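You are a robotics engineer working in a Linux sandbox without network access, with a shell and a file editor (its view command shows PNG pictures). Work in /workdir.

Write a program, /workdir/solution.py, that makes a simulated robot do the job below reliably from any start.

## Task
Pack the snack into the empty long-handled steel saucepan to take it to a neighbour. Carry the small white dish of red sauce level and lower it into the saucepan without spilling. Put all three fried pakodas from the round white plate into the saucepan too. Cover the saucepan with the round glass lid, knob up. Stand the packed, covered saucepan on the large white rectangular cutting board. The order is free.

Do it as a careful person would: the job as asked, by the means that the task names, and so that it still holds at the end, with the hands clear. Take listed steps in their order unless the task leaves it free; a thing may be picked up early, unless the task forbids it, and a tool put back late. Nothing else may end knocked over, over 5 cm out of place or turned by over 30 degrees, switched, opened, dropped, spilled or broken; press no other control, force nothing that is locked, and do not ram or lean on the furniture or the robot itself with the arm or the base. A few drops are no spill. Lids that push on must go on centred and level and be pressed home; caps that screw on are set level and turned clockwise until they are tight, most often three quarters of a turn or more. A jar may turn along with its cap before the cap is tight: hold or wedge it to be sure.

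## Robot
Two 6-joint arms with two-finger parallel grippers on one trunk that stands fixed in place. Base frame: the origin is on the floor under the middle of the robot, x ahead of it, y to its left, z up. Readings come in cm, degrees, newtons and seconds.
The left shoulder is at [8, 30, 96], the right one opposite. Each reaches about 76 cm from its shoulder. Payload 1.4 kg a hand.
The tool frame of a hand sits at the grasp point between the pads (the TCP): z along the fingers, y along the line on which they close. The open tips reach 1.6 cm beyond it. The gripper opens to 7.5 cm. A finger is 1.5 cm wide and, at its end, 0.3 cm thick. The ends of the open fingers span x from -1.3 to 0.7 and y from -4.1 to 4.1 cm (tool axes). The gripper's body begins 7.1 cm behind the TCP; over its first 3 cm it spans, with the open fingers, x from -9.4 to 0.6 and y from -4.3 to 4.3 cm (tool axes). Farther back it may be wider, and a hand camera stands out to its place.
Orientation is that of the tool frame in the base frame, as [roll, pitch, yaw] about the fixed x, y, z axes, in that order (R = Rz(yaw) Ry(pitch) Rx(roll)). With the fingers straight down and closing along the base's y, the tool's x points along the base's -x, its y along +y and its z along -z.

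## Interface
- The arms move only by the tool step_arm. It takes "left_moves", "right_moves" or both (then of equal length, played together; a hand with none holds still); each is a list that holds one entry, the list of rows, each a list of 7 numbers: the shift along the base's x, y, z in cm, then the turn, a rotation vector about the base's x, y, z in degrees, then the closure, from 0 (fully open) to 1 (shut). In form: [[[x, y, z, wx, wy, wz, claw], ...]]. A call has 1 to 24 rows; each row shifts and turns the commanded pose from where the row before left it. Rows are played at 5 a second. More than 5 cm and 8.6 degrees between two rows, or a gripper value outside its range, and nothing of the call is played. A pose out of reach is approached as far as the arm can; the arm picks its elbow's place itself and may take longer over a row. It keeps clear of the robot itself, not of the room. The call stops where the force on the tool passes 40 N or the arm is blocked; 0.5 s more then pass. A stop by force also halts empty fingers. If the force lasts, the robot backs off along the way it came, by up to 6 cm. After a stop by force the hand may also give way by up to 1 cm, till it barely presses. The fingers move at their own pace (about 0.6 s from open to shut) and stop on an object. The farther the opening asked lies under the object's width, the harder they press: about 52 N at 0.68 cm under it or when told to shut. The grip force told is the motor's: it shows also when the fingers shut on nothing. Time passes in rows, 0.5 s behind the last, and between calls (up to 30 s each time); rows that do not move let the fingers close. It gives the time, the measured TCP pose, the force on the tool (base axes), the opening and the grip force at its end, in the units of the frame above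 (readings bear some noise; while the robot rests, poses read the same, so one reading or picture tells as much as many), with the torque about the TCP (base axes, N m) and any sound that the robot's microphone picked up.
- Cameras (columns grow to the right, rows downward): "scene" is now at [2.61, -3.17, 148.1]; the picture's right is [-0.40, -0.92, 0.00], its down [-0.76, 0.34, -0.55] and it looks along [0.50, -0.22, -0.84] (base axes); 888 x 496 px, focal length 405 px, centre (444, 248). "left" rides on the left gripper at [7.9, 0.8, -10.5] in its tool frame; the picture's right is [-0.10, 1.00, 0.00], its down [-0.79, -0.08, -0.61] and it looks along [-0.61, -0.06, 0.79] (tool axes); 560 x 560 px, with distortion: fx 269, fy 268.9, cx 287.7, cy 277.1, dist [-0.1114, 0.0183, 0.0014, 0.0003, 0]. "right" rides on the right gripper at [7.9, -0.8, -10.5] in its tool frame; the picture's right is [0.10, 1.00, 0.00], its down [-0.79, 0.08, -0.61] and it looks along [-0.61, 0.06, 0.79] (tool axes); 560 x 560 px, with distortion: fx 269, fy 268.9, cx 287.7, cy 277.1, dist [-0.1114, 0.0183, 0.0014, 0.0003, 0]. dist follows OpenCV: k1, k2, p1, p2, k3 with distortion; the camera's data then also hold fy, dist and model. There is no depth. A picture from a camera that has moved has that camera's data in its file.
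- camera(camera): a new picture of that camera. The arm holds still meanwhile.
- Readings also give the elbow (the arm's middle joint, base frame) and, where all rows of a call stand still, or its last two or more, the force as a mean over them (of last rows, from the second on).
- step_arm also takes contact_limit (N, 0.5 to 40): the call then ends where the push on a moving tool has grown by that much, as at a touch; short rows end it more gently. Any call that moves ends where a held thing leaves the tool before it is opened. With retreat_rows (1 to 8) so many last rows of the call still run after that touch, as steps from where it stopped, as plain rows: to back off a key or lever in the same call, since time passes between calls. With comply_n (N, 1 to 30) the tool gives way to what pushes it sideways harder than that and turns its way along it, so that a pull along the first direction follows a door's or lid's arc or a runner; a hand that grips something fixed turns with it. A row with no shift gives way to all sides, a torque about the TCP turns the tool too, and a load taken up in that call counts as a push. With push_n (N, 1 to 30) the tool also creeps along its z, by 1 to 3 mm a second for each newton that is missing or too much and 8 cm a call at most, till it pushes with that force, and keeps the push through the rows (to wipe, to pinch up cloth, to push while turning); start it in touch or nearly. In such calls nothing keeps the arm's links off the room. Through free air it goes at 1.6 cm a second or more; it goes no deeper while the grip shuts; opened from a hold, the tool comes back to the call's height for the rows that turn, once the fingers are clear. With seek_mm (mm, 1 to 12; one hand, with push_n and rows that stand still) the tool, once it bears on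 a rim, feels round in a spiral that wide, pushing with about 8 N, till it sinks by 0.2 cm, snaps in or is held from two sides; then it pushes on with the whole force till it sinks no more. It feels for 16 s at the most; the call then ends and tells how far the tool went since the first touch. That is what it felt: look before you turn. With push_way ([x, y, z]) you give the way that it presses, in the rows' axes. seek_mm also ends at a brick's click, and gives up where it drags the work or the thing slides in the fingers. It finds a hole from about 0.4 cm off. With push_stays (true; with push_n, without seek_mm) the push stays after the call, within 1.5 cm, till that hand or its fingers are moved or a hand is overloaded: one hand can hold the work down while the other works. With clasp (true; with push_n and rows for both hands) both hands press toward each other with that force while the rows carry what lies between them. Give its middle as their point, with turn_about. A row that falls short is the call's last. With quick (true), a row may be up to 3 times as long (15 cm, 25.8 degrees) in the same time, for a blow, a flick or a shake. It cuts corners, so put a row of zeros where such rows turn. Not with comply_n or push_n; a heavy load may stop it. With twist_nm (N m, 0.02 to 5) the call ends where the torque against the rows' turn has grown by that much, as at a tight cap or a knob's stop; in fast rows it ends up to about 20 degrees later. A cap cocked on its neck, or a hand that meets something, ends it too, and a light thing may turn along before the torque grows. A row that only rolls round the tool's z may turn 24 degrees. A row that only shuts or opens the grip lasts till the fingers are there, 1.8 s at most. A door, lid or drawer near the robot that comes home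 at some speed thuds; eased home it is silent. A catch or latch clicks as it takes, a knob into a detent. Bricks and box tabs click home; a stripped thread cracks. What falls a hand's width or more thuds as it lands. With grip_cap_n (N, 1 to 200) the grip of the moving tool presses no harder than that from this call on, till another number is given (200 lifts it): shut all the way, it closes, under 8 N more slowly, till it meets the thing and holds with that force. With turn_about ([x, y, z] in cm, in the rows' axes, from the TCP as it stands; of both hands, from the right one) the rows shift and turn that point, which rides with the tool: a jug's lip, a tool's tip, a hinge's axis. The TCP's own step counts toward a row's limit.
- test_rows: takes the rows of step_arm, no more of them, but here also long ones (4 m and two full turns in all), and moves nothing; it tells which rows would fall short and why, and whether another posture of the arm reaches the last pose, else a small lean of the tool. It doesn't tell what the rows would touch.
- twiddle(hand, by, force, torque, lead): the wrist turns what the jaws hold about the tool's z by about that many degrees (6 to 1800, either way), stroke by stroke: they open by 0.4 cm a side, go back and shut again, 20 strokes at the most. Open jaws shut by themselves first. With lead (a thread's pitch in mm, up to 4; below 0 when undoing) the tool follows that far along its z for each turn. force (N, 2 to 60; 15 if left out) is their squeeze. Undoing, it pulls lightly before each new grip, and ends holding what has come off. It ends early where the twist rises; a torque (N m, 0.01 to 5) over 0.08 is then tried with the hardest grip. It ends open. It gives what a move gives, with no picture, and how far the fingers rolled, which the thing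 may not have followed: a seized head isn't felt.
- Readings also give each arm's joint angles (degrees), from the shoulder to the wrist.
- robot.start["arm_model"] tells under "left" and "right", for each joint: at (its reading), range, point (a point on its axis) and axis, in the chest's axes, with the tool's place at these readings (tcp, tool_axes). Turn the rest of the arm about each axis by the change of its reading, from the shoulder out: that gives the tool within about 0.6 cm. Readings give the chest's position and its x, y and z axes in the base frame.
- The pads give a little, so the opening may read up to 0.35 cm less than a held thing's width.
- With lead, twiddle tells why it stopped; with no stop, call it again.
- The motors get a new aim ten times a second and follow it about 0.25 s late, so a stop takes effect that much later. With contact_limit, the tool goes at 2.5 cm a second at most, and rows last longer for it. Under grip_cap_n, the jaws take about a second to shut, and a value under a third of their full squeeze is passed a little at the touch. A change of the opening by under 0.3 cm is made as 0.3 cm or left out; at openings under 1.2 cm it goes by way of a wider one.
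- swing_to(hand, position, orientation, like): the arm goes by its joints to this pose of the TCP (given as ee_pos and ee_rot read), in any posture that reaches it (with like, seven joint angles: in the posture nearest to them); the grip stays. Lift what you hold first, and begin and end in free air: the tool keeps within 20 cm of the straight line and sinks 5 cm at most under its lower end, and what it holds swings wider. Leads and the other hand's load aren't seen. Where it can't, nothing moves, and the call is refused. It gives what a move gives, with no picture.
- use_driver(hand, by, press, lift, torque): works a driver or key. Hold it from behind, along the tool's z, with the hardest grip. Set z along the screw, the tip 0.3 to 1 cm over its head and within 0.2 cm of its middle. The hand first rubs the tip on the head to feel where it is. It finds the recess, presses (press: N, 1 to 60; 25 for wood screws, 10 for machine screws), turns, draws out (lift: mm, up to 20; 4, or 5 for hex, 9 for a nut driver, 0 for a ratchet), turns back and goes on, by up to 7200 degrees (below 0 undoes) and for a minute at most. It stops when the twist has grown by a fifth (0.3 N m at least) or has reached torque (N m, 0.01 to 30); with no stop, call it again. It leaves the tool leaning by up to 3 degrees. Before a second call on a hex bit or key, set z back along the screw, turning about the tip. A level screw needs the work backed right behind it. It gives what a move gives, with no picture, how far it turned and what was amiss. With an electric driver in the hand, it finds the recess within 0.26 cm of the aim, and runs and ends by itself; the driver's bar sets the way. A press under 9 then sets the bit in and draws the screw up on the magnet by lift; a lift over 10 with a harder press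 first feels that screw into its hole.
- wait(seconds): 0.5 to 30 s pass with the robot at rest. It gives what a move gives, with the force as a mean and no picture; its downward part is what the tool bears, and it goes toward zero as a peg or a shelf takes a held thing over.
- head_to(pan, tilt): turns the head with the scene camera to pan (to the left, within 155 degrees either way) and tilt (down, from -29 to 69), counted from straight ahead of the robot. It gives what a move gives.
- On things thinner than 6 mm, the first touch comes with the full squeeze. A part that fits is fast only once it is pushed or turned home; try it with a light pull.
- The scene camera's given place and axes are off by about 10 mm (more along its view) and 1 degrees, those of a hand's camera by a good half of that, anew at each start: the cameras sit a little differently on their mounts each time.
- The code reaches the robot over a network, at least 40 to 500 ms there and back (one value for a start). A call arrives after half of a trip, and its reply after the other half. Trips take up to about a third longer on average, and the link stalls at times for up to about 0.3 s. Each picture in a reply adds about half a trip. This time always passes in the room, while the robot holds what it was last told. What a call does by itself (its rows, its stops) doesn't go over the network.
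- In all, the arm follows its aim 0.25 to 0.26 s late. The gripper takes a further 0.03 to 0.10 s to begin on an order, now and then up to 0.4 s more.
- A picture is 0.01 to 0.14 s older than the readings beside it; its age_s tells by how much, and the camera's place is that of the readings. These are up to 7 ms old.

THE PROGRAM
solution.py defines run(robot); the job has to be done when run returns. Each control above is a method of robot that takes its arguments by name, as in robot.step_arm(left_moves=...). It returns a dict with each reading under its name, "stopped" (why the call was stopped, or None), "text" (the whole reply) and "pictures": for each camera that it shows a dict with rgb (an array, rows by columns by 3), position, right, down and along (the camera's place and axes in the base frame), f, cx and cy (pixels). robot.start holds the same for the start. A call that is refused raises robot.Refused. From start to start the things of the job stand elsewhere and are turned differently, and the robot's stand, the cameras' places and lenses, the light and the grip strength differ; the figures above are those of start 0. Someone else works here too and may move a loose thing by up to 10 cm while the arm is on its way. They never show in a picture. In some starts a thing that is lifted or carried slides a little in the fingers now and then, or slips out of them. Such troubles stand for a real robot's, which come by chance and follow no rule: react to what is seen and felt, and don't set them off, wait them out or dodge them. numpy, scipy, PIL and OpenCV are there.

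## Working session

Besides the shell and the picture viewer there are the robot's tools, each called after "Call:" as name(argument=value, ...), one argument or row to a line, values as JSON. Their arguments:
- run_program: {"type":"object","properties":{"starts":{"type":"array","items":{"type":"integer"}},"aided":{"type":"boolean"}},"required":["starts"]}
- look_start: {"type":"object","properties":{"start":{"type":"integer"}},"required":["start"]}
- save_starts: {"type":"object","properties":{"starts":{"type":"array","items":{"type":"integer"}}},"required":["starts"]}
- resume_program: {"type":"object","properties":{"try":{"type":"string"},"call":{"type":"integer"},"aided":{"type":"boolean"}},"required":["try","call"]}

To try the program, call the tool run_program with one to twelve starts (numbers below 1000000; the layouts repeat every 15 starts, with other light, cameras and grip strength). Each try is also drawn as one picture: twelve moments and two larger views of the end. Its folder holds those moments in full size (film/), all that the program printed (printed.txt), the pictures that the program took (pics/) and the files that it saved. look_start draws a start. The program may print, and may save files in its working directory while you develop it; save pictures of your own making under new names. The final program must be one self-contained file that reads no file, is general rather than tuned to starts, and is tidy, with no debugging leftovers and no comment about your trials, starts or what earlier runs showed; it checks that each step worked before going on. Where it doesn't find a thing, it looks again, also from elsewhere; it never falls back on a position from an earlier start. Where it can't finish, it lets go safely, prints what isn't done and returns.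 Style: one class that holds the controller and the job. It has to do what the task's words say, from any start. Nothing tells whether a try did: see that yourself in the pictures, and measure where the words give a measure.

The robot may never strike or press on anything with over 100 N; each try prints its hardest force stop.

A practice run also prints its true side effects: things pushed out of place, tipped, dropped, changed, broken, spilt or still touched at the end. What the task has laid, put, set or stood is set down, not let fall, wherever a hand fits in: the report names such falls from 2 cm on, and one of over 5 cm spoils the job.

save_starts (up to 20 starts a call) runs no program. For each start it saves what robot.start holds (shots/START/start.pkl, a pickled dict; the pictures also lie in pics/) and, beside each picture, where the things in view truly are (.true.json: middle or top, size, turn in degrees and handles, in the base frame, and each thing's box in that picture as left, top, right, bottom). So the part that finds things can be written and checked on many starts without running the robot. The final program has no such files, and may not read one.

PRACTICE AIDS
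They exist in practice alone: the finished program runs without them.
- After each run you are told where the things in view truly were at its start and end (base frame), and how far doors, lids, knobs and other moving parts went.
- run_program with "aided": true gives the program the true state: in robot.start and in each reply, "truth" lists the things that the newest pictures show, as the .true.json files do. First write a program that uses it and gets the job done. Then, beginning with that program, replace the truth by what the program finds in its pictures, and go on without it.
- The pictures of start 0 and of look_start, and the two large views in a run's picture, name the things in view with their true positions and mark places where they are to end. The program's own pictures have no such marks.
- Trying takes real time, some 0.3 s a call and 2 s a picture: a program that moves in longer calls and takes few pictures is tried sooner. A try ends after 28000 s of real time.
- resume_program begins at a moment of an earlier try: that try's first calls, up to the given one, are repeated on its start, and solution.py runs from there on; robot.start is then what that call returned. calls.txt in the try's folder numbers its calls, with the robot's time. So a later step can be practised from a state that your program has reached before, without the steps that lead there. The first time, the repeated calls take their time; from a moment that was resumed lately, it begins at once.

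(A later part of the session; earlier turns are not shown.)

```bash
cd /workdir; ls; ls dev; wc -l dev/p[0-9]*.py; cat dev/p1a_geom.py
```

```text
__pycache__
dev
pics
runs
shots
solution.py
start0
bak1
bak2
base.py
devtail.py
devtail_old.txt
e1.py
e10.py
e2.py
e3.py
e4.py
e5.py
e6.py
e7.py
e8.py
e9.py
ed.py
errfit.py
fing.py
kin.py
known_views.pkl
lay.py
mk.sh
o.sh
off.py
old_p1.txt
old_p1_geom.txt
p1a_geom.py
p1c_old.txt
p1c_pics.py
p2_core.py
p3_move.py
p4_look.py
p5_job.py
prof.py
sheet.py
sim.py
sim10.py
sum.sh
t1.py
t2.py
t3.py
t4.py
t5.py
t6.py
t_arm.py
t_clear.py
t_clear2.py
t_cov.py
t_crop.py
t_dbg.py
t_grip.py
t_head.py
t_lag.py
t_lid.py
t_lid2.py
t_lid3.py
t_lid4.py
t_lid5.py
t_pak.py
t_prof.py
t_prof2.py
t_sight.py
t_tr.py
t_tr2.py
t_tr3.py
t_vis.py
trials.pkl
true_poses.pkl
view.py
vis0.py
x1.py
  336 dev/p1a_geom.py
  238 dev/p1c_pics.py
  363 dev/p2_core.py
  188 dev/p3_move.py
  128 dev/p4_look.py
  367 dev/p5_job.py
 1620 total
"""Pack the sauce dish and the pakodas into the saucepan, stand it on the board and cover it.

Lengths are in cm and angles in radians unless a name or a comment says otherwise.
"""
from types import SimpleNamespace

import cv2
import numpy as np
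from scipy.fft import fft2, ifft2, next_fast_len
from scipy.ndimage import gaussian_filter1d, map_coordinates, maximum_filter
from scipy.optimize import least_squares
from scipy.spatial.transform import Rotation

HANDS = ("left", "right")
SIDE = {"left": 1, "right": -1}
JOINTS = [0, 1, 3, 4, 5, 6]
UP = np.array([0.0, 0.0, 1.0])
DOWNWARD = np.diag([-1.0, 1.0, -1.0])
DEG = np.pi / 180

# Radius of each round thing's rim and the rim's height over its foot.
RIMS = {"pan": (8.92, 9.55), "dish": (4.27, 2.95), "plate": (9.96, 1.9), "lid": (9.0, 1.0), "board": (13.0, 1.1)}
DISH_INSIDE, SAUCE_RADIUS, SAUCE_DEPTH = 3.86, 3.57, 1.15
COUNTER_HEIGHT = 87.0
BOARD_SIZE = np.array([26.0, 38.0])
PAN_INSIDE, PAN_FLOOR, HANDLE_END, HANDLE_DROP = 8.0, 0.35, 25.5, 0.8
PLATE_FLOOR = 0.6
PAKODA_RADIUS, PAKODA_MIDDLE = 1.7, 1.25
BATTER = 0.12
PAKODA_IN_HAND = np.array([0.03, 0.0, 0.6])
PAKODAS = 3
KNOB_OVER_RIM, GLASS_RADIUS, LID_ON_PAN = 4.1, 7.9, 8.6
# A lid that misses its seat rides up on that side: by this many centimetres per radian of tilt.
MISS_PER_TILT = 9.7

# How a wall is pinched: its radius at the fingertips, their greatest depth under the rim, the depth
# at which the inner finger bears, and how far the rim stands out over the outer fingertip.
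PINCHES = {"dish": SimpleNamespace(radius=3.9, depth=1.0, bearing=0.1, flare=0.18),
           "pan": SimpleNamespace(radius=8.1, depth=4.1, bearing=0.8, flare=0.58)}
# For each grip: the opening and the height of the approach, the squeeze (N), the openings at which
# the thing counts as held, how far the jaws open to let go, the way per row of a carry, the height
# of the first lift, how far the thing may slide in the fingers, and the room it wants round it.
GRIPS = {"dish": SimpleNamespace(gap=2.2, height=2.8, force=60, widths=(0.1, 0.9), parting=1.3, pace=1.3,
                                 hover=2.3, slide=1.2, room=1.0),
         "pan": SimpleNamespace(gap=4.0, height=5.7, force=60, widths=(0.4, 1.4), parting=2.6, pace=1.3,
                                hover=4.0, slide=3.4, room=2.5),
         "lid": SimpleNamespace(gap=7.0, height=3.0, force=60, widths=(3.3, 4.5), parting=2.8, pace=2.0,
                                hover=2.0, slide=2.0, room=1.0),
         "pakoda": SimpleNamespace(gap=5.4, height=3.5, force=3, widths=(1.9, 4.6), parting=0.8, pace=2.5,
                                   hover=2.5, slide=1.4)}
PACKING_DISTANCE = 48.0
MOST_SETBACKS = 16
TURNS = np.arange(-120, 121, 8) * DEG

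# Sections through a finger: tool z, tool x of its slanted edge, and its thickness.
FINGER = np.array([[1.6, -0.9, 0.3], [0, -2.4, 0.65], [-1.8, -4.1, 1.3], [-2.8, -5.3, 1.7],
                   [-3.6, -6.6, 2.05], [-4.6, -9.4, 2.45], [-6.4, -9.4, 2.7]])
FINGERTIP, FINGER_LENGTH = np.array([0.7, 0.0, 1.6]), 8.7
# Corners of the left hand's fingers in the tool frame with the jaws shut, and the way each
# moves as they open: the two tips, the two outer heels and the end of the rack.
FINGER_CORNERS = np.array([[0.65, 0.17, 1.6], [0.65, -0.17, 1.6], [0.41, 2.53, -6.6],
                           [0.73, -2.39, -6.08], [0.64, -3.39, -6.36]])
FINGER_SIDES = np.array([1, -1, 1, -1, 1])

# Layout of the estimated state: joint offsets, the head camera's error, the counter's height,
# the places of the things, and the part of a hand's pose error that is new in every picture.
STATE = {"left": np.arange(0, 6), "right": np.arange(6, 12), "scene": np.arange(12, 18),
         "counter": np.arange(18, 19), "pan": np.arange(19, 21), "dish": np.arange(21, 23),
         "plate": np.arange(23, 25), "lid": np.arange(25, 27), "play": np.arange(27, 33),
         "board": np.arange(33, 36)}
STATE_SIZE = 36
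PLAY = np.array([0.15, 0.15, 0.2, 0.5 * DEG, 0.5 * DEG, 0.3 * DEG])


class Setback(Exception):
    """A step went wrong in a way that may be put right by looking again and repeating it."""


def needed(plan, name):
    if plan is None:
        raise Setback(f"there is no way to carry the {name} to its place")
    return plan


# ---------------------------------------------------------------------------- geometry

def grid(*ranges):
    return [part.ravel() for part in np.meshgrid(*ranges, indexing="ij")]


def degrees(first, last, step):
    return np.arange(first, last + step / 2, step) * DEG


def turn(vectors):
    """Rotation matrices of rotation vectors."""
    vectors = np.asarray(vectors, float)
    if vectors.ndim == 1:
        return cv2.Rodrigues(vectors)[0]
    return Rotation.from_rotvec(vectors.reshape(-1, 3)).as_matrix().reshape(vectors.shape + (3,))


def turns(axes, *angles):
    """Rotation matrices of turns about these axes, each carried along by the turns before it."""
    angles = np.stack(np.broadcast_arrays(*angles), -1)
    return Rotation.from_euler(axes, angles.reshape(-1, 3)).as_matrix().reshape(angles.shape + (3,))


def turn_between(start, end):
    """Rotation vectors, in base axes, that take orientations to others."""
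    change = end @ np.swapaxes(start, -1, -2)
    return Rotation.from_matrix(change.reshape(-1, 3, 3)).as_rotvec().reshape(change.shape[:-1])


def nearest_rotation(matrix):
    u, _, vt = np.linalg.svd(np.asarray(matrix, float))
    return u @ vt


def heading(angle):
    return np.stack([np.cos(angle), np.sin(angle), np.zeros(np.shape(angle))], -1)


def bearing(vector):
    return np.arctan2(vector[..., 1], vector[..., 0])


def wrap(angle):
    return (angle + np.pi) % (2 * np.pi) - np.pi


def flat(vector):
    return np.hypot(vector[..., 0], vector[..., 1])


def length(vector):
    return np.linalg.norm(vector, axis=-1)


def at_height(point, z):
    return np.array([point[0], point[1], z])


def placed(points, position, rot):
    """Points of a body at one pose or at many."""
    return position[..., None, :] + points @ np.swapaxes(rot, -1, -2)


def leaning(azimuth, tilt, roll=0.0):
    """Tool orientation: fingers down, rolled about the vertical, then leaned toward an azimuth."""
    return turns("ZYZ", azimuth, -tilt, roll) @ DOWNWARD


def carried(position, rot, start, end, angle):
    """The tool pose after what it holds has gone from one place to another, turning about the vertical."""
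    spin = turns("ZYZ", angle, 0, 0)
    return end + (spin @ (position - start)[..., None])[..., 0], spin @ rot


def between(positions, rots, steps):
    """Poses along paths that run straight from key pose to key pose."""
    if steps == 1 or positions.shape[1] == 1:
        return positions, rots
    shares = np.arange(steps)[:, None] / steps
    inner = positions[:, :-1, None] + shares * np.diff(positions, axis=1)[:, :, None]
    turned = turn(shares * turn_between(rots[:, :-1], rots[:, 1:])[:, :, None]) @ rots[:, :-1, None]
    return (np.hstack([inner.reshape(len(rots), -1, 3), positions[:, -1:]]),
            np.hstack([turned.reshape(len(rots), -1, 3, 3), rots[:, -1:]]))


def straight_rows(start, end, pace):
    """Rows of shifts and turns (degrees) from one pose to another, slower at both ends."""
    way = np.r_[end[0] - start[0], turn_between(start[1], end[1]) / DEG]
    count = max(length(way[:3]) / pace, length(way[3:]) / min(3.5 * pace, 8.0))
    speeds = np.ones(1) if count < 0.7 else np.r_[0.4, np.ones(int(np.ceil(count - 0.8))), 0.4]
    return list(np.outer(speeds / speeds.sum(), way)) if count > 0.02 else []


def circle(radius, count=72):
    return radius * heading(np.linspace(0, 2 * np.pi, count, endpoint=False))


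def pinch_pose(name, rim, azimuth, side, tilt):
    """The tool pose that pinches the left (side 1) or right (-1) wall of a vessel, with the
    fingers flat on the wall and leaning toward an azimuth."""
    pinch = PINCHES[name]
    depth = np.minimum(pinch.depth, FINGER_LENGTH * np.cos(tilt) - 1.4)
    rise, width = depth - pinch.bearing, FINGERTIP[0] - FINGER[0, 1]
    front = np.minimum(rise / np.tan(tilt),
                       width * np.cos(tilt) + (rise - width * np.sin(tilt)) * np.tan(43 * DEG - tilt))
    ahead = np.asarray((rise * np.tan(tilt) - front) / 2)[..., None] * heading(azimuth)
    rot = turns("ZXY", azimuth, -side * np.arctan(pinch.flare / depth), -tilt) @ DOWNWARD
    tip = rim + pinch.radius * heading(azimuth + side * np.pi / 2) + ahead - np.multiply.outer(depth, UP)
    return tip - rot @ FINGERTIP, rot


# ---------------------------------------------------------------------------- arms

def read_arm(model, chest):
    axes = np.array(model["axis"], float)[JOINTS]
    axes /= length(axes)[:, None]
    points = np.array(model["point"])[JOINTS] + chest
    tcp, tool = np.array(model["tcp"]) + chest, nearest_rotation(np.array(model["tool_axes"]).T)
    wrist = points[5] + axes[5] * ((points[4] - points[5]) @ axes[5])
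    return SimpleNamespace(at=np.array(model["at"])[JOINTS] * DEG, limits=np.array(model["range"])[JOINTS] * DEG,
                           points=points, axes=axes, tcp=tcp, tool=tool, wrist=(tcp - wrist) @ tool,
                           links=length(np.diff([*points[1:4], wrist], axis=0)))


def forward(arm, joints):
    """Tool position, tool orientation, Jacobian and the joints' places at these joint angles."""
    rot, shift, axes, points = np.eye(3), np.zeros(3), [], []
    for axis, point, angle in zip(arm.axes, arm.points, joints - arm.at):
        axes.append(rot @ axis)
        points.append(rot @ point + shift)
        rot = rot @ turn(axis * angle)
        shift = points[-1] - rot @ point
    tcp = rot @ arm.tcp + shift
    return tcp, rot @ arm.tool, np.hstack([np.cross(axes, tcp - np.array(points)), axes]).T, points


def inverse(arm, position, rot, joints):
    """Joint angles nearest to a tool pose, and by how much they miss it."""
    scale = np.array([1, 1, 1, 20, 20, 20.0])
    for _ in range(40):
        tcp, tool, jacobian, _ = forward(arm, joints)
        miss = scale * np.r_[position - tcp, turn_between(tool, rot)]
        if length(miss) < 0.01:
            break
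        jacobian = jacobian * scale[:, None]
        step = np.linalg.solve(jacobian.T @ jacobian + np.eye(6), jacobian.T @ miss)
        moved = np.clip(joints + step * min(1, 0.5 / np.abs(step).max()), *arm.limits.T)
        if np.abs(moved - joints).max() < 1e-4:
            break
        joints = moved
    return joints, length(miss)


def posture(arm, position, rot):
    """For tool poses: the distance from shoulder to wrist, and the wrist's pitch, yaw and roll."""
    upper, fore, short = arm.links
    wrist = position - rot @ arm.wrist - arm.points[0]
    out = heading(bearing(wrist))
    along = rot[..., 2]
    lean = np.arctan2((along * out).sum(-1), -along[..., 2])
    shoulder = arm.points[1] - arm.points[0]
    ahead = flat(wrist) - flat(shoulder) - short * np.sin(lean)
    above = wrist[..., 2] - shoulder[2] + short * np.cos(lean)
    span = np.hypot(ahead, above)
    slope = np.arctan2(above, ahead) - np.arccos(np.clip((fore ** 2 + span ** 2 - upper ** 2) / (2 * fore * span), -1, 1))
    across = out * np.cos(lean)[..., None] + UP * np.sin(lean)[..., None]
    return (span, slope - lean, np.arcsin(np.clip(np.cross(out, along)[..., 2], -1, 1)),
            np.arccos(np.clip(-(rot[..., 0] * across).sum(-1), -1, 1)))


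def reach_to_spare(arm, offsets, position, rot):
    """How far tool poses lie inside the range in which the arm moves steadily, with the elbow
    well bent and the wrist off its stops; 5 degrees at the wrist count as a centimetre."""
    upper, fore, _ = arm.links
    span, pitch, yaw, roll = posture(arm, position, rot)
    known_span, known_pitch = posture(arm, arm.tcp, arm.tool)[:2]
    known_bend = np.arccos((known_span ** 2 - upper ** 2 - fore ** 2) / (2 * upper * fore))
    least_bend = max(known_bend - arm.at[2] + offsets[2] + 37 * DEG, 16 * DEG)
    longest = np.sqrt(upper ** 2 + fore ** 2 + 2 * upper * fore * np.cos(least_bend))
    pitch = pitch - known_pitch + arm.at[3] - offsets[3]
    wrist = np.min([arm.limits[3, 1] - np.abs(pitch), 75 * DEG - np.abs(yaw), arm.limits[5, 1] - 3 * DEG - roll], axis=0)
    return np.min([longest - span, span - 24, wrist / (5 * DEG) - 1], axis=0)


# ---------------------------------------------------------------------------- clearance

def spaced(first, last, spacing):
    return np.linspace(first, last, int(np.ceil(abs(last - first) / spacing)) + 1)


def hand_points(gap, mount, spacing):
    """Points on the outside of the fingers, the gripper's body and its camera, in the tool frame."""
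    points = []
    for z in np.r_[spaced(1.6, -4.6, spacing), -6.4]:
        edge, thick = (np.interp(-z, -FINGER[:, 0], FINGER[:, k]) for k in (1, 2))
        for x in spaced(FINGERTIP[0], edge, spacing):
            y = gap / 2 + (thick if z < -4.5 else np.interp(x, [edge, edge / 2], [min(thick, 0.6), thick]))
            points += [[x, y, z], [x, -y, z]]
    points += [[x, y, -7.1] for x in spaced(-9.4, 0.6, spacing) for y in (-4.3, 4.3)]
    points += [[x, y, z] for x, z in ((-9.4, -6.4), (0.6, -7.1), (-1.3, -16)) for y in spaced(-4.3, 4.3, spacing)]
    points += [[x, 0, -11.5] for x in spaced(-1, 7, spacing)]
    camera = np.stack(grid([-1.3, 0, 1.3], [-1.3, 1.3], [0, -1.3, -2.6]), 1) @ mount.axes + mount.position
    return np.vstack([points, camera])


def fingertip_rise(points, rots, margin):
    """How much higher than usual a hand must be at a pakoda to keep a margin over the floor."""
    return np.maximum(margin - PAKODA_MIDDLE - ((points - PAKODA_IN_HAND) @ rots[:, 2].T).min(axis=0), 0)


def thing_points(name, handle=0.0):
    """Points on the outside of a thing, from the middle of its rim or, for a pakoda, from its own."""
    if name == "pakoda":
        return np.vstack([circle(PAKODA_RADIUS, 12), -PAKODA_MIDDLE * UP])
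    radius, height = RIMS[name]
    points = np.vstack([circle(radius, 24), circle(2.3 if name == "dish" else 8.2, 24) - height * UP])
    if name == "pan":
        points = np.vstack([points, np.outer(spaced(11, HANDLE_END, 2), heading(handle)) - 1.5 * UP])
    return points


def upright(middle, radius, top, hollow=-np.inf, end=None):
    """An obstacle that stands on the counter: a disc, a ring, or a bar from its middle to an end."""
    return SimpleNamespace(middle=middle[:2], radius=radius, top=top, hollow=hollow,
                           run=None if end is None else (end - middle)[:2])


def clearance(points, obstacles, enough=3.5):
    """The least distance of a body's points from the obstacles; negative where they overlap."""
    def radial(x, y):
        x, y = x - float(thing.middle[0]), y - float(thing.middle[1])
        if thing.run is not None:
            run_x, run_y = map(float, thing.run)
            share = np.clip((x * run_x + y * run_y) / (run_x ** 2 + run_y ** 2), 0, 1)
            x, y = x - share * run_x, y - share * run_y
        return np.sqrt(x * x + y * y)

    x, y, z = np.moveaxis(points.reshape(-1, *points.shape[-2:]), 2, 0).astype(np.float32, order="C")
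    middle_x, middle_y, lowest = x.mean(axis=1), y.mean(axis=1), z.min(axis=1)
    size = np.sqrt((x - middle_x[:, None]) ** 2 + (y - middle_y[:, None]) ** 2).max(axis=1)
    least = np.full(len(x), enough)
    for thing in obstacles:
        near = np.maximum(radial(middle_x, middle_y) - size - thing.radius, lowest - thing.top) < least
        if near.any():
            away, over = radial(x[near], y[near]), z[near] - float(thing.top)
            aside = np.maximum(thing.hollow - away, away - thing.radius)
            distance = np.sqrt(np.maximum(aside, 0) ** 2 + np.maximum(over, 0) ** 2) + np.minimum(np.maximum(aside, over), 0)
            least[near] = np.minimum(least[near], distance.min(axis=1))
    return least.reshape(points.shape[:-2])
```

```bash
cd /workdir; cat dev/p5_job.py
```

```text
    # ------------------------------------------------------------------------ taking and setting down

    def grasps(self, hand, name):
        """The best grasp of each kind that a hand has of a thing."""
        middle = self.place_of(name)
        radial, swings = self.radial(hand, middle), degrees(-50, 50, 10)
        kinds = len(swings)
        if name == "pakoda":
            tilt, roll, swing = grid(degrees(4, 34, 6), degrees(-100, 100, 20), swings)
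            rots = leaning(radial + swing, tilt, roll)
            rise = fingertip_rise(hand_points(GRIPS[name].gap, self.mount[hand], 2.0), rots, 0.1)
            positions = middle - rots @ PAKODA_IN_HAND + np.outer(rise, UP)
            liking = -np.abs(tilt - 10 * DEG) - 2 * np.abs(rots[:, 2, 1]) - 2 * rise
        elif name == "lid":
            tilt, swing = grid(degrees(46, 64, 3), swings)
            rots = leaning(radial + swing, tilt)
            positions, liking = middle + KNOB_OVER_RIM * UP - 0.4 * rots[:, :, 2], -np.abs(tilt - 50 * DEG)
        else:
            tilts, liked = (degrees(23, 56, 3), 26 * DEG) if name == "dish" else (degrees(45, 65, 5), 50 * DEG)
            side, tilt, swing = grid([1, -1], tilts, swings)
            positions, rots = pinch_pose(name, middle, radial + swing, side, tilt)
            liking, kinds = -3 * np.abs(tilt - liked), kinds if name == "dish" else 1
        grip = GRIPS[name]
        places, poses = self.as_it_lies(name, positions, rots)
        scores = self.rate(hand, [(places + grip.height * UP, poses), (places, poses)], liking - 0.4 * np.abs(swing),
                           hand_points(grip.gap, self.mount[hand], 1.2), self.obstacles("knob" if name == "lid" else name),
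                           0.9 if name == "pakoda" else 1.8).reshape(-1, kinds)
        best = (scores.argmax(axis=1) + kinds * np.arange(len(scores)))[np.isfinite(scores.max(axis=1))]
        if not len(best):
            raise Setback(f"the {hand} hand can't get at the {name}")
        return SimpleNamespace(middle=middle, positions=positions[best], rots=rots[best], scores=scores.ravel()[best])

    def plan_carry(self, hand, name, spots, liking, support, entry=None, grasps=None):
        """The best way to take a thing and set it down level at one of the spots, or None.

        The liking is given for each spot, or for each spot and each of the turns in TURNS.
        """
        grasps = grasps or (self.held.grasp if self.held else self.grasps(hand, name))
        shapes = np.array([thing_points(name, self.handle + angle) for angle in TURNS])
        room = clearance(spots[:, None, None] + shapes, self.obstacles("counter", "floors", *support, *self.parts(name)))
        liking = np.where(room > 0.1, liking - 2 * np.maximum(GRIPS[name].room - room, 0) ** 2 - 0.1 * np.abs(TURNS), -np.inf)
        spot, angle = np.nonzero(np.isfinite(liking))
        grasp, pair = grid(np.arange(len(grasps.scores)), np.arange(len(spot)))
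        spot, angle = spot[pair], angle[pair]
        if not len(spot):
            return None
        positions, rots = carried(grasps.positions[grasp], grasps.rots[grasp], grasps.middle, spots[spot], TURNS[angle])
        keys, tight = [positions + GRIPS[name].hover * UP, positions], name == "dish" and "pan" in support
        if entry is not None:
            keys.insert(0, positions + entry - spots[spot])
        scores = self.rate(hand, [(key, rots) for key in keys], grasps.scores[grasp] + liking[spot, angle],
                           hand_points(GRIPS[name].parting, self.mount[hand], 0.8 if tight else 2.0),
                           self.obstacles(*self.parts(name)), 0.9 if tight else 1.8)
        best = scores.argmax()
        if np.isinf(scores[best]):
            return None
        return SimpleNamespace(score=scores[best], middle=grasps.middle, position=grasps.positions[grasp[best]],
                               rot=grasps.rots[grasp[best]], spot=spots[spot[best]],
                               keys=[(key[best], rots[best]) for key in keys])

    def take(self, hand, name, planner):
        """Look at a thing, grasp it as the planner says and lift it."""
        grip = GRIPS[name]
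        self.park(*set(HANDS) - {hand})
        self.claw[hand] = 1 - grip.gap / 7.5
        for attempt in range(4):
            was = self.place_of(name)
            self.look_at(hand, name, needed(planner(), name).rot)
            plan = needed(planner(), name)
            position, rot = self.as_it_lies(name, plan.position, plan.rot)
            above = position + grip.height * UP, rot
            self.travel(hand, *above)
            self.move(hand, *above, within=0.45)
            place = self.check_place(hand, name)
            if place is None and attempt and flat(plan.middle - was) < 1:
                place = plan.middle
            if place is not None and flat(place - plan.middle) < 1.5:
                break
        else:
            raise Setback(f"the {name} doesn't stay where it is")
        position = position + place - plan.middle
        self.way_out[hand] = [above]
        if self.move(hand, position, rot, pace=0.9, within=0.25) > 0.9:
            raise Setback(f"the hand met something on its way to the {name}")
        middle, aim = (place - at_height(position, self.pose(hand)[0][2])) @ rot, self.read_pose(hand)
        self.set_gap(hand, 0, grip.force)
        if not grip.widths[0] < self.gap(hand) < grip.widths[1]:
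            self.set_gap(hand, grip.gap)
            raise Setback(f"the fingers missed the {name}")
        grasp = SimpleNamespace(middle=place, positions=(place - plan.rot @ middle)[None], rots=plan.rot[None],
                                scores=np.zeros(1))
        self.held = SimpleNamespace(hand=hand, name=name, width=self.gap(hand), aim=aim, middle=middle, grasp=grasp,
                                    points=middle + thing_points(name, self.handle) @ plan.rot)
        self.way_out[hand] = ()
        self.lift()

    def lift(self):
        """Raise what is held clear of its support."""
        self.move(self.held.hand, *self.over_start(), pace=0.8, within=0.8)

    def set_down(self, planner, target=None):
        """Carry what is held to where the planner says, lower it, let go and rise."""
        hand, name = self.held.hand, self.held.name
        steady = False
        for _ in range(4):
            plan = needed(planner(), name)
            self.travel(hand, *plan.keys[0])
            self.move(hand, *plan.keys[0], pace=1.0, within=0.4)
            was = self.rim(target or name)
            place = self.check_place(hand, target) if target else was
            if place is None and steady:
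                place = was
            if place is None:
                self.travel(hand, *self.over_start())
                if self.sight(self.picture("scene"), target) is None:
                    raise Setback(f"the {target} isn't where it was")
                steady = flat(self.rim(target) - was) < 1
            elif flat(place - was) < 1.5:
                break
        else:
            raise Setback(f"the {target} doesn't stay where it is")
        keys = [(position + place - was, rot) for position, rot in plan.keys]
        for count, key in enumerate(keys[1:]):
            self.way_out[hand] = keys[count::-1]
            short = self.move(hand, *key, pace=1.0) if name == "pakoda" or key is not keys[-1] else self.land(*key)
            if short > GRIPS[name].slide:
                raise Setback(f"the {name} met something on its way down")
        self.let_go()
        self.withdraw(hand)

    def over_start(self):
        """The pose in which the loaded hand was just after lifting."""
        return self.held.grasp.positions[0] + GRIPS[self.held.name].hover * UP, self.held.grasp.rots[0]

    def land(self, position, rot):
        """Lower what is held to a pose and hand its weight over to what lies below, so that the
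        soft arm neither presses nor springs back on letting go. Gives how far it stays above."""
        hand = self.held.hand
        self.play({hand: self.rows_through(hand, [(position, rot)], 0.7)})
        goal = self.as_read(hand, position, rot)
        for _ in range(3):
            before = self.read_pose(hand)[0][2]
            eased = at_height(goal[0], before - 0.3), goal[1]
            self.play({hand: straight_rows(self.held.aim, eased, 0.8) + [np.zeros(6)]})
            if before - self.read_pose(hand)[0][2] < 0.4:
                return self.pose(hand)[0][2] - position[2]
            if self.pose(hand)[0][2] < position[2] - 2:
                break
        raise Setback(f"nothing bears the {self.held.name}")

    def let_go(self):
        hand, name = self.held.hand, self.held.name
        self.note_release()
        self.set_gap(hand, self.gap(hand) + GRIPS[name].parting)

    def resting(self, name, places, base):
        """Where a thing's rim is when it stands at places on a support of this height."""
        places = np.atleast_2d(places)
        return np.c_[places[:, :2], np.full(len(places), self.counter + base + RIMS[name][1])]

    # ------------------------------------------------------------------------ the job

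    def bring_pan_near(self):
        """Unless it stands so already, stand the saucepan where the left hand can work deep inside it."""
        def liking(spots, handles):
            away = np.abs(wrap(handles - self.radial("left", spots)[:, None] + 65 * DEG))
            return (-0.5 * np.maximum(self.distance("left", spots) - PACKING_DISTANCE, 0)[:, None] ** 2
                    - 8 * np.maximum(away - 55 * DEG, 0) ** 2)

        def planner():
            pan = self.rim("pan")
            nearest = min(pan[0], self.rim("lid")[0] - 0.5, self.rim("plate")[0] - 1.5)
            spots = np.stack(grid(nearest + np.arange(0, 9, 1.5), np.arange(-15, 25, 1.0)), 1)
            spots = self.resting("pan", spots, 0)
            spots = spots[np.abs(self.distance("left", spots) - PACKING_DISTANCE) < 4]
            merit = liking(spots, self.handle + TURNS) - 0.03 * flat(spots - pan)[:, None]
            return self.plan_carry("right", "pan", spots, merit, ())

        if liking(self.rim("pan")[None], np.array([self.handle])).item() < -2.5:
            self.take("right", "pan", planner)
            self.set_down(planner)

    def plan_insertion(self, grasps=None):
        """The best way to stand the dish in the saucepan, to one side as the left arm sees it."""
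        pan = self.rim("pan")
        radial = self.radial("left", pan)
        angle, radius = grid(degrees(-175, 180, 10), [2.7, 3.1])
        spots = self.resting("dish", pan + radius[:, None] * heading(radial + angle), self.base["pan"] + PAN_FLOOR)
        liking = -2 * np.abs(np.abs(angle) - 85 * DEG) * (len(self.packed) < 3) + 0.6 * (radius - 3)
        entry = pan + (RIMS["dish"][1] + 1.2) * UP - 1.5 * heading(radial)
        return self.plan_carry("left", "dish", spots, liking[:, None], ("pan",), entry, grasps)

    def dish_spot(self):
        """Where in the saucepan the dish stands or is going to stand."""
        if self.in_pan(self.rim("dish")):
            return self.rim("dish")
        side, tilt = grid([1, -1], degrees(23, 29, 3))
        positions, rots = pinch_pose("dish", np.zeros(3), np.full(len(side), self.radial("left", self.rim("pan"))), side, tilt)
        grasps = SimpleNamespace(middle=np.zeros(3), positions=positions, rots=rots, scores=np.zeros(len(side)))
        return needed(self.plan_insertion(grasps), "dish").spot

    def plan_slot(self):
        """The best way to lay a pakoda in the saucepan. The side away from the dish's spot is
        filled from as near to the left shoulder as the hand gets."""
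        pan = self.rim("pan")
        radial = self.radial("left", pan)
        angle, radius = grid(degrees(-135, 135, 7.5), [3.8, 4.5, 5.2])
        slots = self.pakoda_level(pan) + radius[:, None] * heading(radial + angle)
        room = np.min([flat(slots - self.dish_spot()) - 2.5] + [flat(slots - place) for place in self.packed], axis=0)
        room -= 2 * PAKODA_RADIUS
        slot, swing, tilt, roll = grid(np.flatnonzero(room > -0.8), degrees(-80, 80, 20), degrees(4, 36, 8),
                                       degrees(-120, 120, 15))
        if not len(slot):
            return None
        rots = leaning(radial + swing, tilt, roll)
        body = hand_points((self.held.width if self.held else 3.4) + GRIPS["pakoda"].parting, self.mount["left"], 0.8)
        fall = np.maximum(fingertip_rise(body, rots, 0.2), 0.2)
        positions = slots[slot] + np.outer(fall, UP) - rots @ PAKODA_IN_HAND
        entry = pan + (PAKODA_MIDDLE + 2.0) * UP - 1.5 * heading(radial) - rots @ PAKODA_IN_HAND
        liking = 2 * np.abs(angle[slot]) - 3 * np.maximum(0.6 - room[slot], 0) ** 2 + 0.4 * radius[slot] - fall
        keys = [entry, positions + GRIPS["pakoda"].hover * UP, positions]
        obstacles = self.obstacles("pakoda", "packed") + [upright(place, 0.6, place[2] + 0.4) for place in self.packed]
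        scores = self.rate("left", [(key, rots) for key in keys], liking, body, obstacles, 0.9)
        best = scores.argmax()
        if np.isinf(scores[best]):
            return None
        return SimpleNamespace(keys=[(key[best], rots[best]) for key in keys])

    def pack_pakodas(self):
        def planner():
            grasps = self.grasps("left", "pakoda")
            best = (grasps.scores - 0.8 * length(turn_between(grasps.rots, slot.keys[0][1]))).argmax()
            return SimpleNamespace(middle=grasps.middle, position=grasps.positions[best], rot=grasps.rots[best])

        self.bring_pan_near()
        self.park("right")
        for _ in range(PAKODAS + 2):
            self.look_into_pan("left")
            counts = len(self.packed), self.delivered
            if min(counts) >= PAKODAS:
                return
            if not self.loose:
                self.see_loose(self.look_at("left", "plate"))
            if not self.loose and max(counts) >= PAKODAS:
                return
            if not self.loose:
                raise Setback("a pakoda is missing")
            self.loose.sort(key=lambda place: self.distance("left", place))
            slot = needed(self.plan_slot(), "pakoda")
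            self.take("left", "pakoda", planner)
            self.set_down(self.plan_slot, "pan")
            self.delivered += 1
        raise Setback("the pakodas aren't all in the saucepan")

    def pack_dish(self):
        """Lower the dish into the saucepan. Where the hand can't take it steeply enough for that,
        the dish first goes onto the empty plate, which is nearer."""
        def to_plate():
            spots = self.resting("dish", self.rim("plate"), PLATE_FLOOR)
            return self.plan_carry("left", "dish", spots, np.zeros((1, 1)), ("plate",))

        if not self.in_pan(self.rim("dish")):
            self.bring_pan_near()
            direct = self.plan_insertion()
            if (direct is None or direct.score < -2.5) and flat(self.rim("dish") - self.rim("plate")) > 4:
                self.take("left", "dish", to_plate)
                self.set_down(to_plate, "plate")
            self.take("left", "dish", self.plan_insertion)
            self.set_down(self.plan_insertion, "pan")
        view = self.look_into_pan("left")
        if self.sight(view, "dish", within=4) is None or not self.in_pan(self.rim("dish")):
            raise Setback("the dish doesn't show in the saucepan")

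    def stand_on_board(self):
        def planner():
            deep, wide = self.board_axes()
            back, aside = grid(np.arange(-4.8, 0.1, 0.6), np.arange(-9, 9.1, 1.5))
            spots = self.resting("pan", self.rim("board") + np.outer(back, deep) + np.outer(aside, wide), RIMS["board"][1])
            liking = (-0.6 * np.maximum(10.5 - self.on_board(spots), 0) ** 2
                      - 0.25 * np.maximum(self.distance("right", spots) - 60, 0) ** 2)
            handles = self.handle + TURNS
            under_hand = np.maximum(np.abs(wrap(handles - self.radial("right", spots)[:, None])) - 140 * DEG, 0)
            overhang = np.maximum(4.5 - self.on_board(spots[:, None] + RIMS["pan"][0] * heading(handles)), 0)
            return self.plan_carry("right", "pan", spots, liking[:, None] - 4 * under_hand - 0.3 * overhang ** 2, ("board",))

        if self.on_board(self.rim("pan")) < 7.4:
            self.take("right", "pan", planner)
            self.set_down(planner, "board")
        self.look_at("right", "pan")
        if self.on_board(self.rim("pan")) < 7.4:
            raise Setback("the saucepan doesn't stand on the board")

    def cover(self):
        """Lay the lid on the saucepan; lift and shift it again until it lies level in its seat."""
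        def planner():
            seat = self.lid_seat()
            radial = self.radial("right", seat)
            beside = 0 if self.covered else 3 * heading(radial) + 10 * heading(radial + np.pi / 2)
            return self.plan_carry("right", "lid", seat[None], np.zeros((1, 1)), ("pan", "handle"), seat + 4 * UP - beside)

        if not self.covered:
            position, rot = needed(planner(), "lid").keys[-1]
            self.travel("right", position + 5 * UP - 3 * heading(self.radial("right", position)), rot)
            self.sight(self.picture("right"), "pan")
        for _ in range(5):
            if self.covered:
                self.look_at("right", "lid")
                if not self.lid_tilt.any() and flat(self.rim("lid") - self.rim("pan")) < 1.6:
                    return
            target = None if self.covered else "pan"
            self.take("right", "lid", planner)
            self.set_down(planner, target)
        raise Setback("the lid doesn't lie in its seat")

    def put_back(self):
        """Set down what is held where it was taken."""
        if self.held:
            hand, grasp = self.held.hand, self.held.grasp
            self.travel(hand, *self.over_start())
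            self.move(hand, *self.over_start(), pace=1.0, within=0.4)
            self.way_out[hand] = [self.over_start()]
            self.land(grasp.positions[0], grasp.rots[0])
            self.let_go()

    def put_down_here(self):
        """Lower what is held straight onto whatever lies below it."""
        if self.held:
            tcp, tool = self.pose(self.held.hand)
            lowest = placed(self.held.points, tcp, tool)[:, 2].min()
            floor = self.counter + self.support(self.held.name, tcp + tool @ self.held.middle)
            self.way_out[self.held.hand] = [(tcp, tool)]
            self.land(tcp - (lowest - floor) * UP, tool)
            self.let_go()

    def recover(self):
        """Put back what is held, clear the view and look at everything anew."""
        self.put_back()
        self.park(*HANDS)
        self.survey()

    def attempt(self, step, *arguments):
        """Do a step and tell whether it worked."""
        try:
            step(*arguments)
            return True
        except (Setback, self.robot.Refused) as setback:
            print("Setback:", setback)
            return False

    def do_job(self):
        steps = [(self.prepare, "readying the hands"), (self.survey, "finding the things"),
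                 (self.calibrate, "measuring the arms"), (self.pack_pakodas, "putting the pakodas into the saucepan"),
                 (self.pack_dish, "lowering the dish into the saucepan"),
                 (self.stand_on_board, "standing the saucepan on the board"), (self.cover, "covering the saucepan")]
        setbacks, in_order = 0, True
        while steps and setbacks < MOST_SETBACKS:
            if in_order or not self.known("board"):
                in_order = self.attempt(steps[0][0])
                steps = steps[in_order:]
            else:
                in_order = self.attempt(self.recover)
            setbacks += not in_order
        self.attempt(self.put_back)
        self.attempt(self.put_down_here)
        for hand in self.mount:
            self.attempt(self.park, hand)
        print("Not done: " + "; ".join(label for _, label in steps) if steps else "The job is done.")
```

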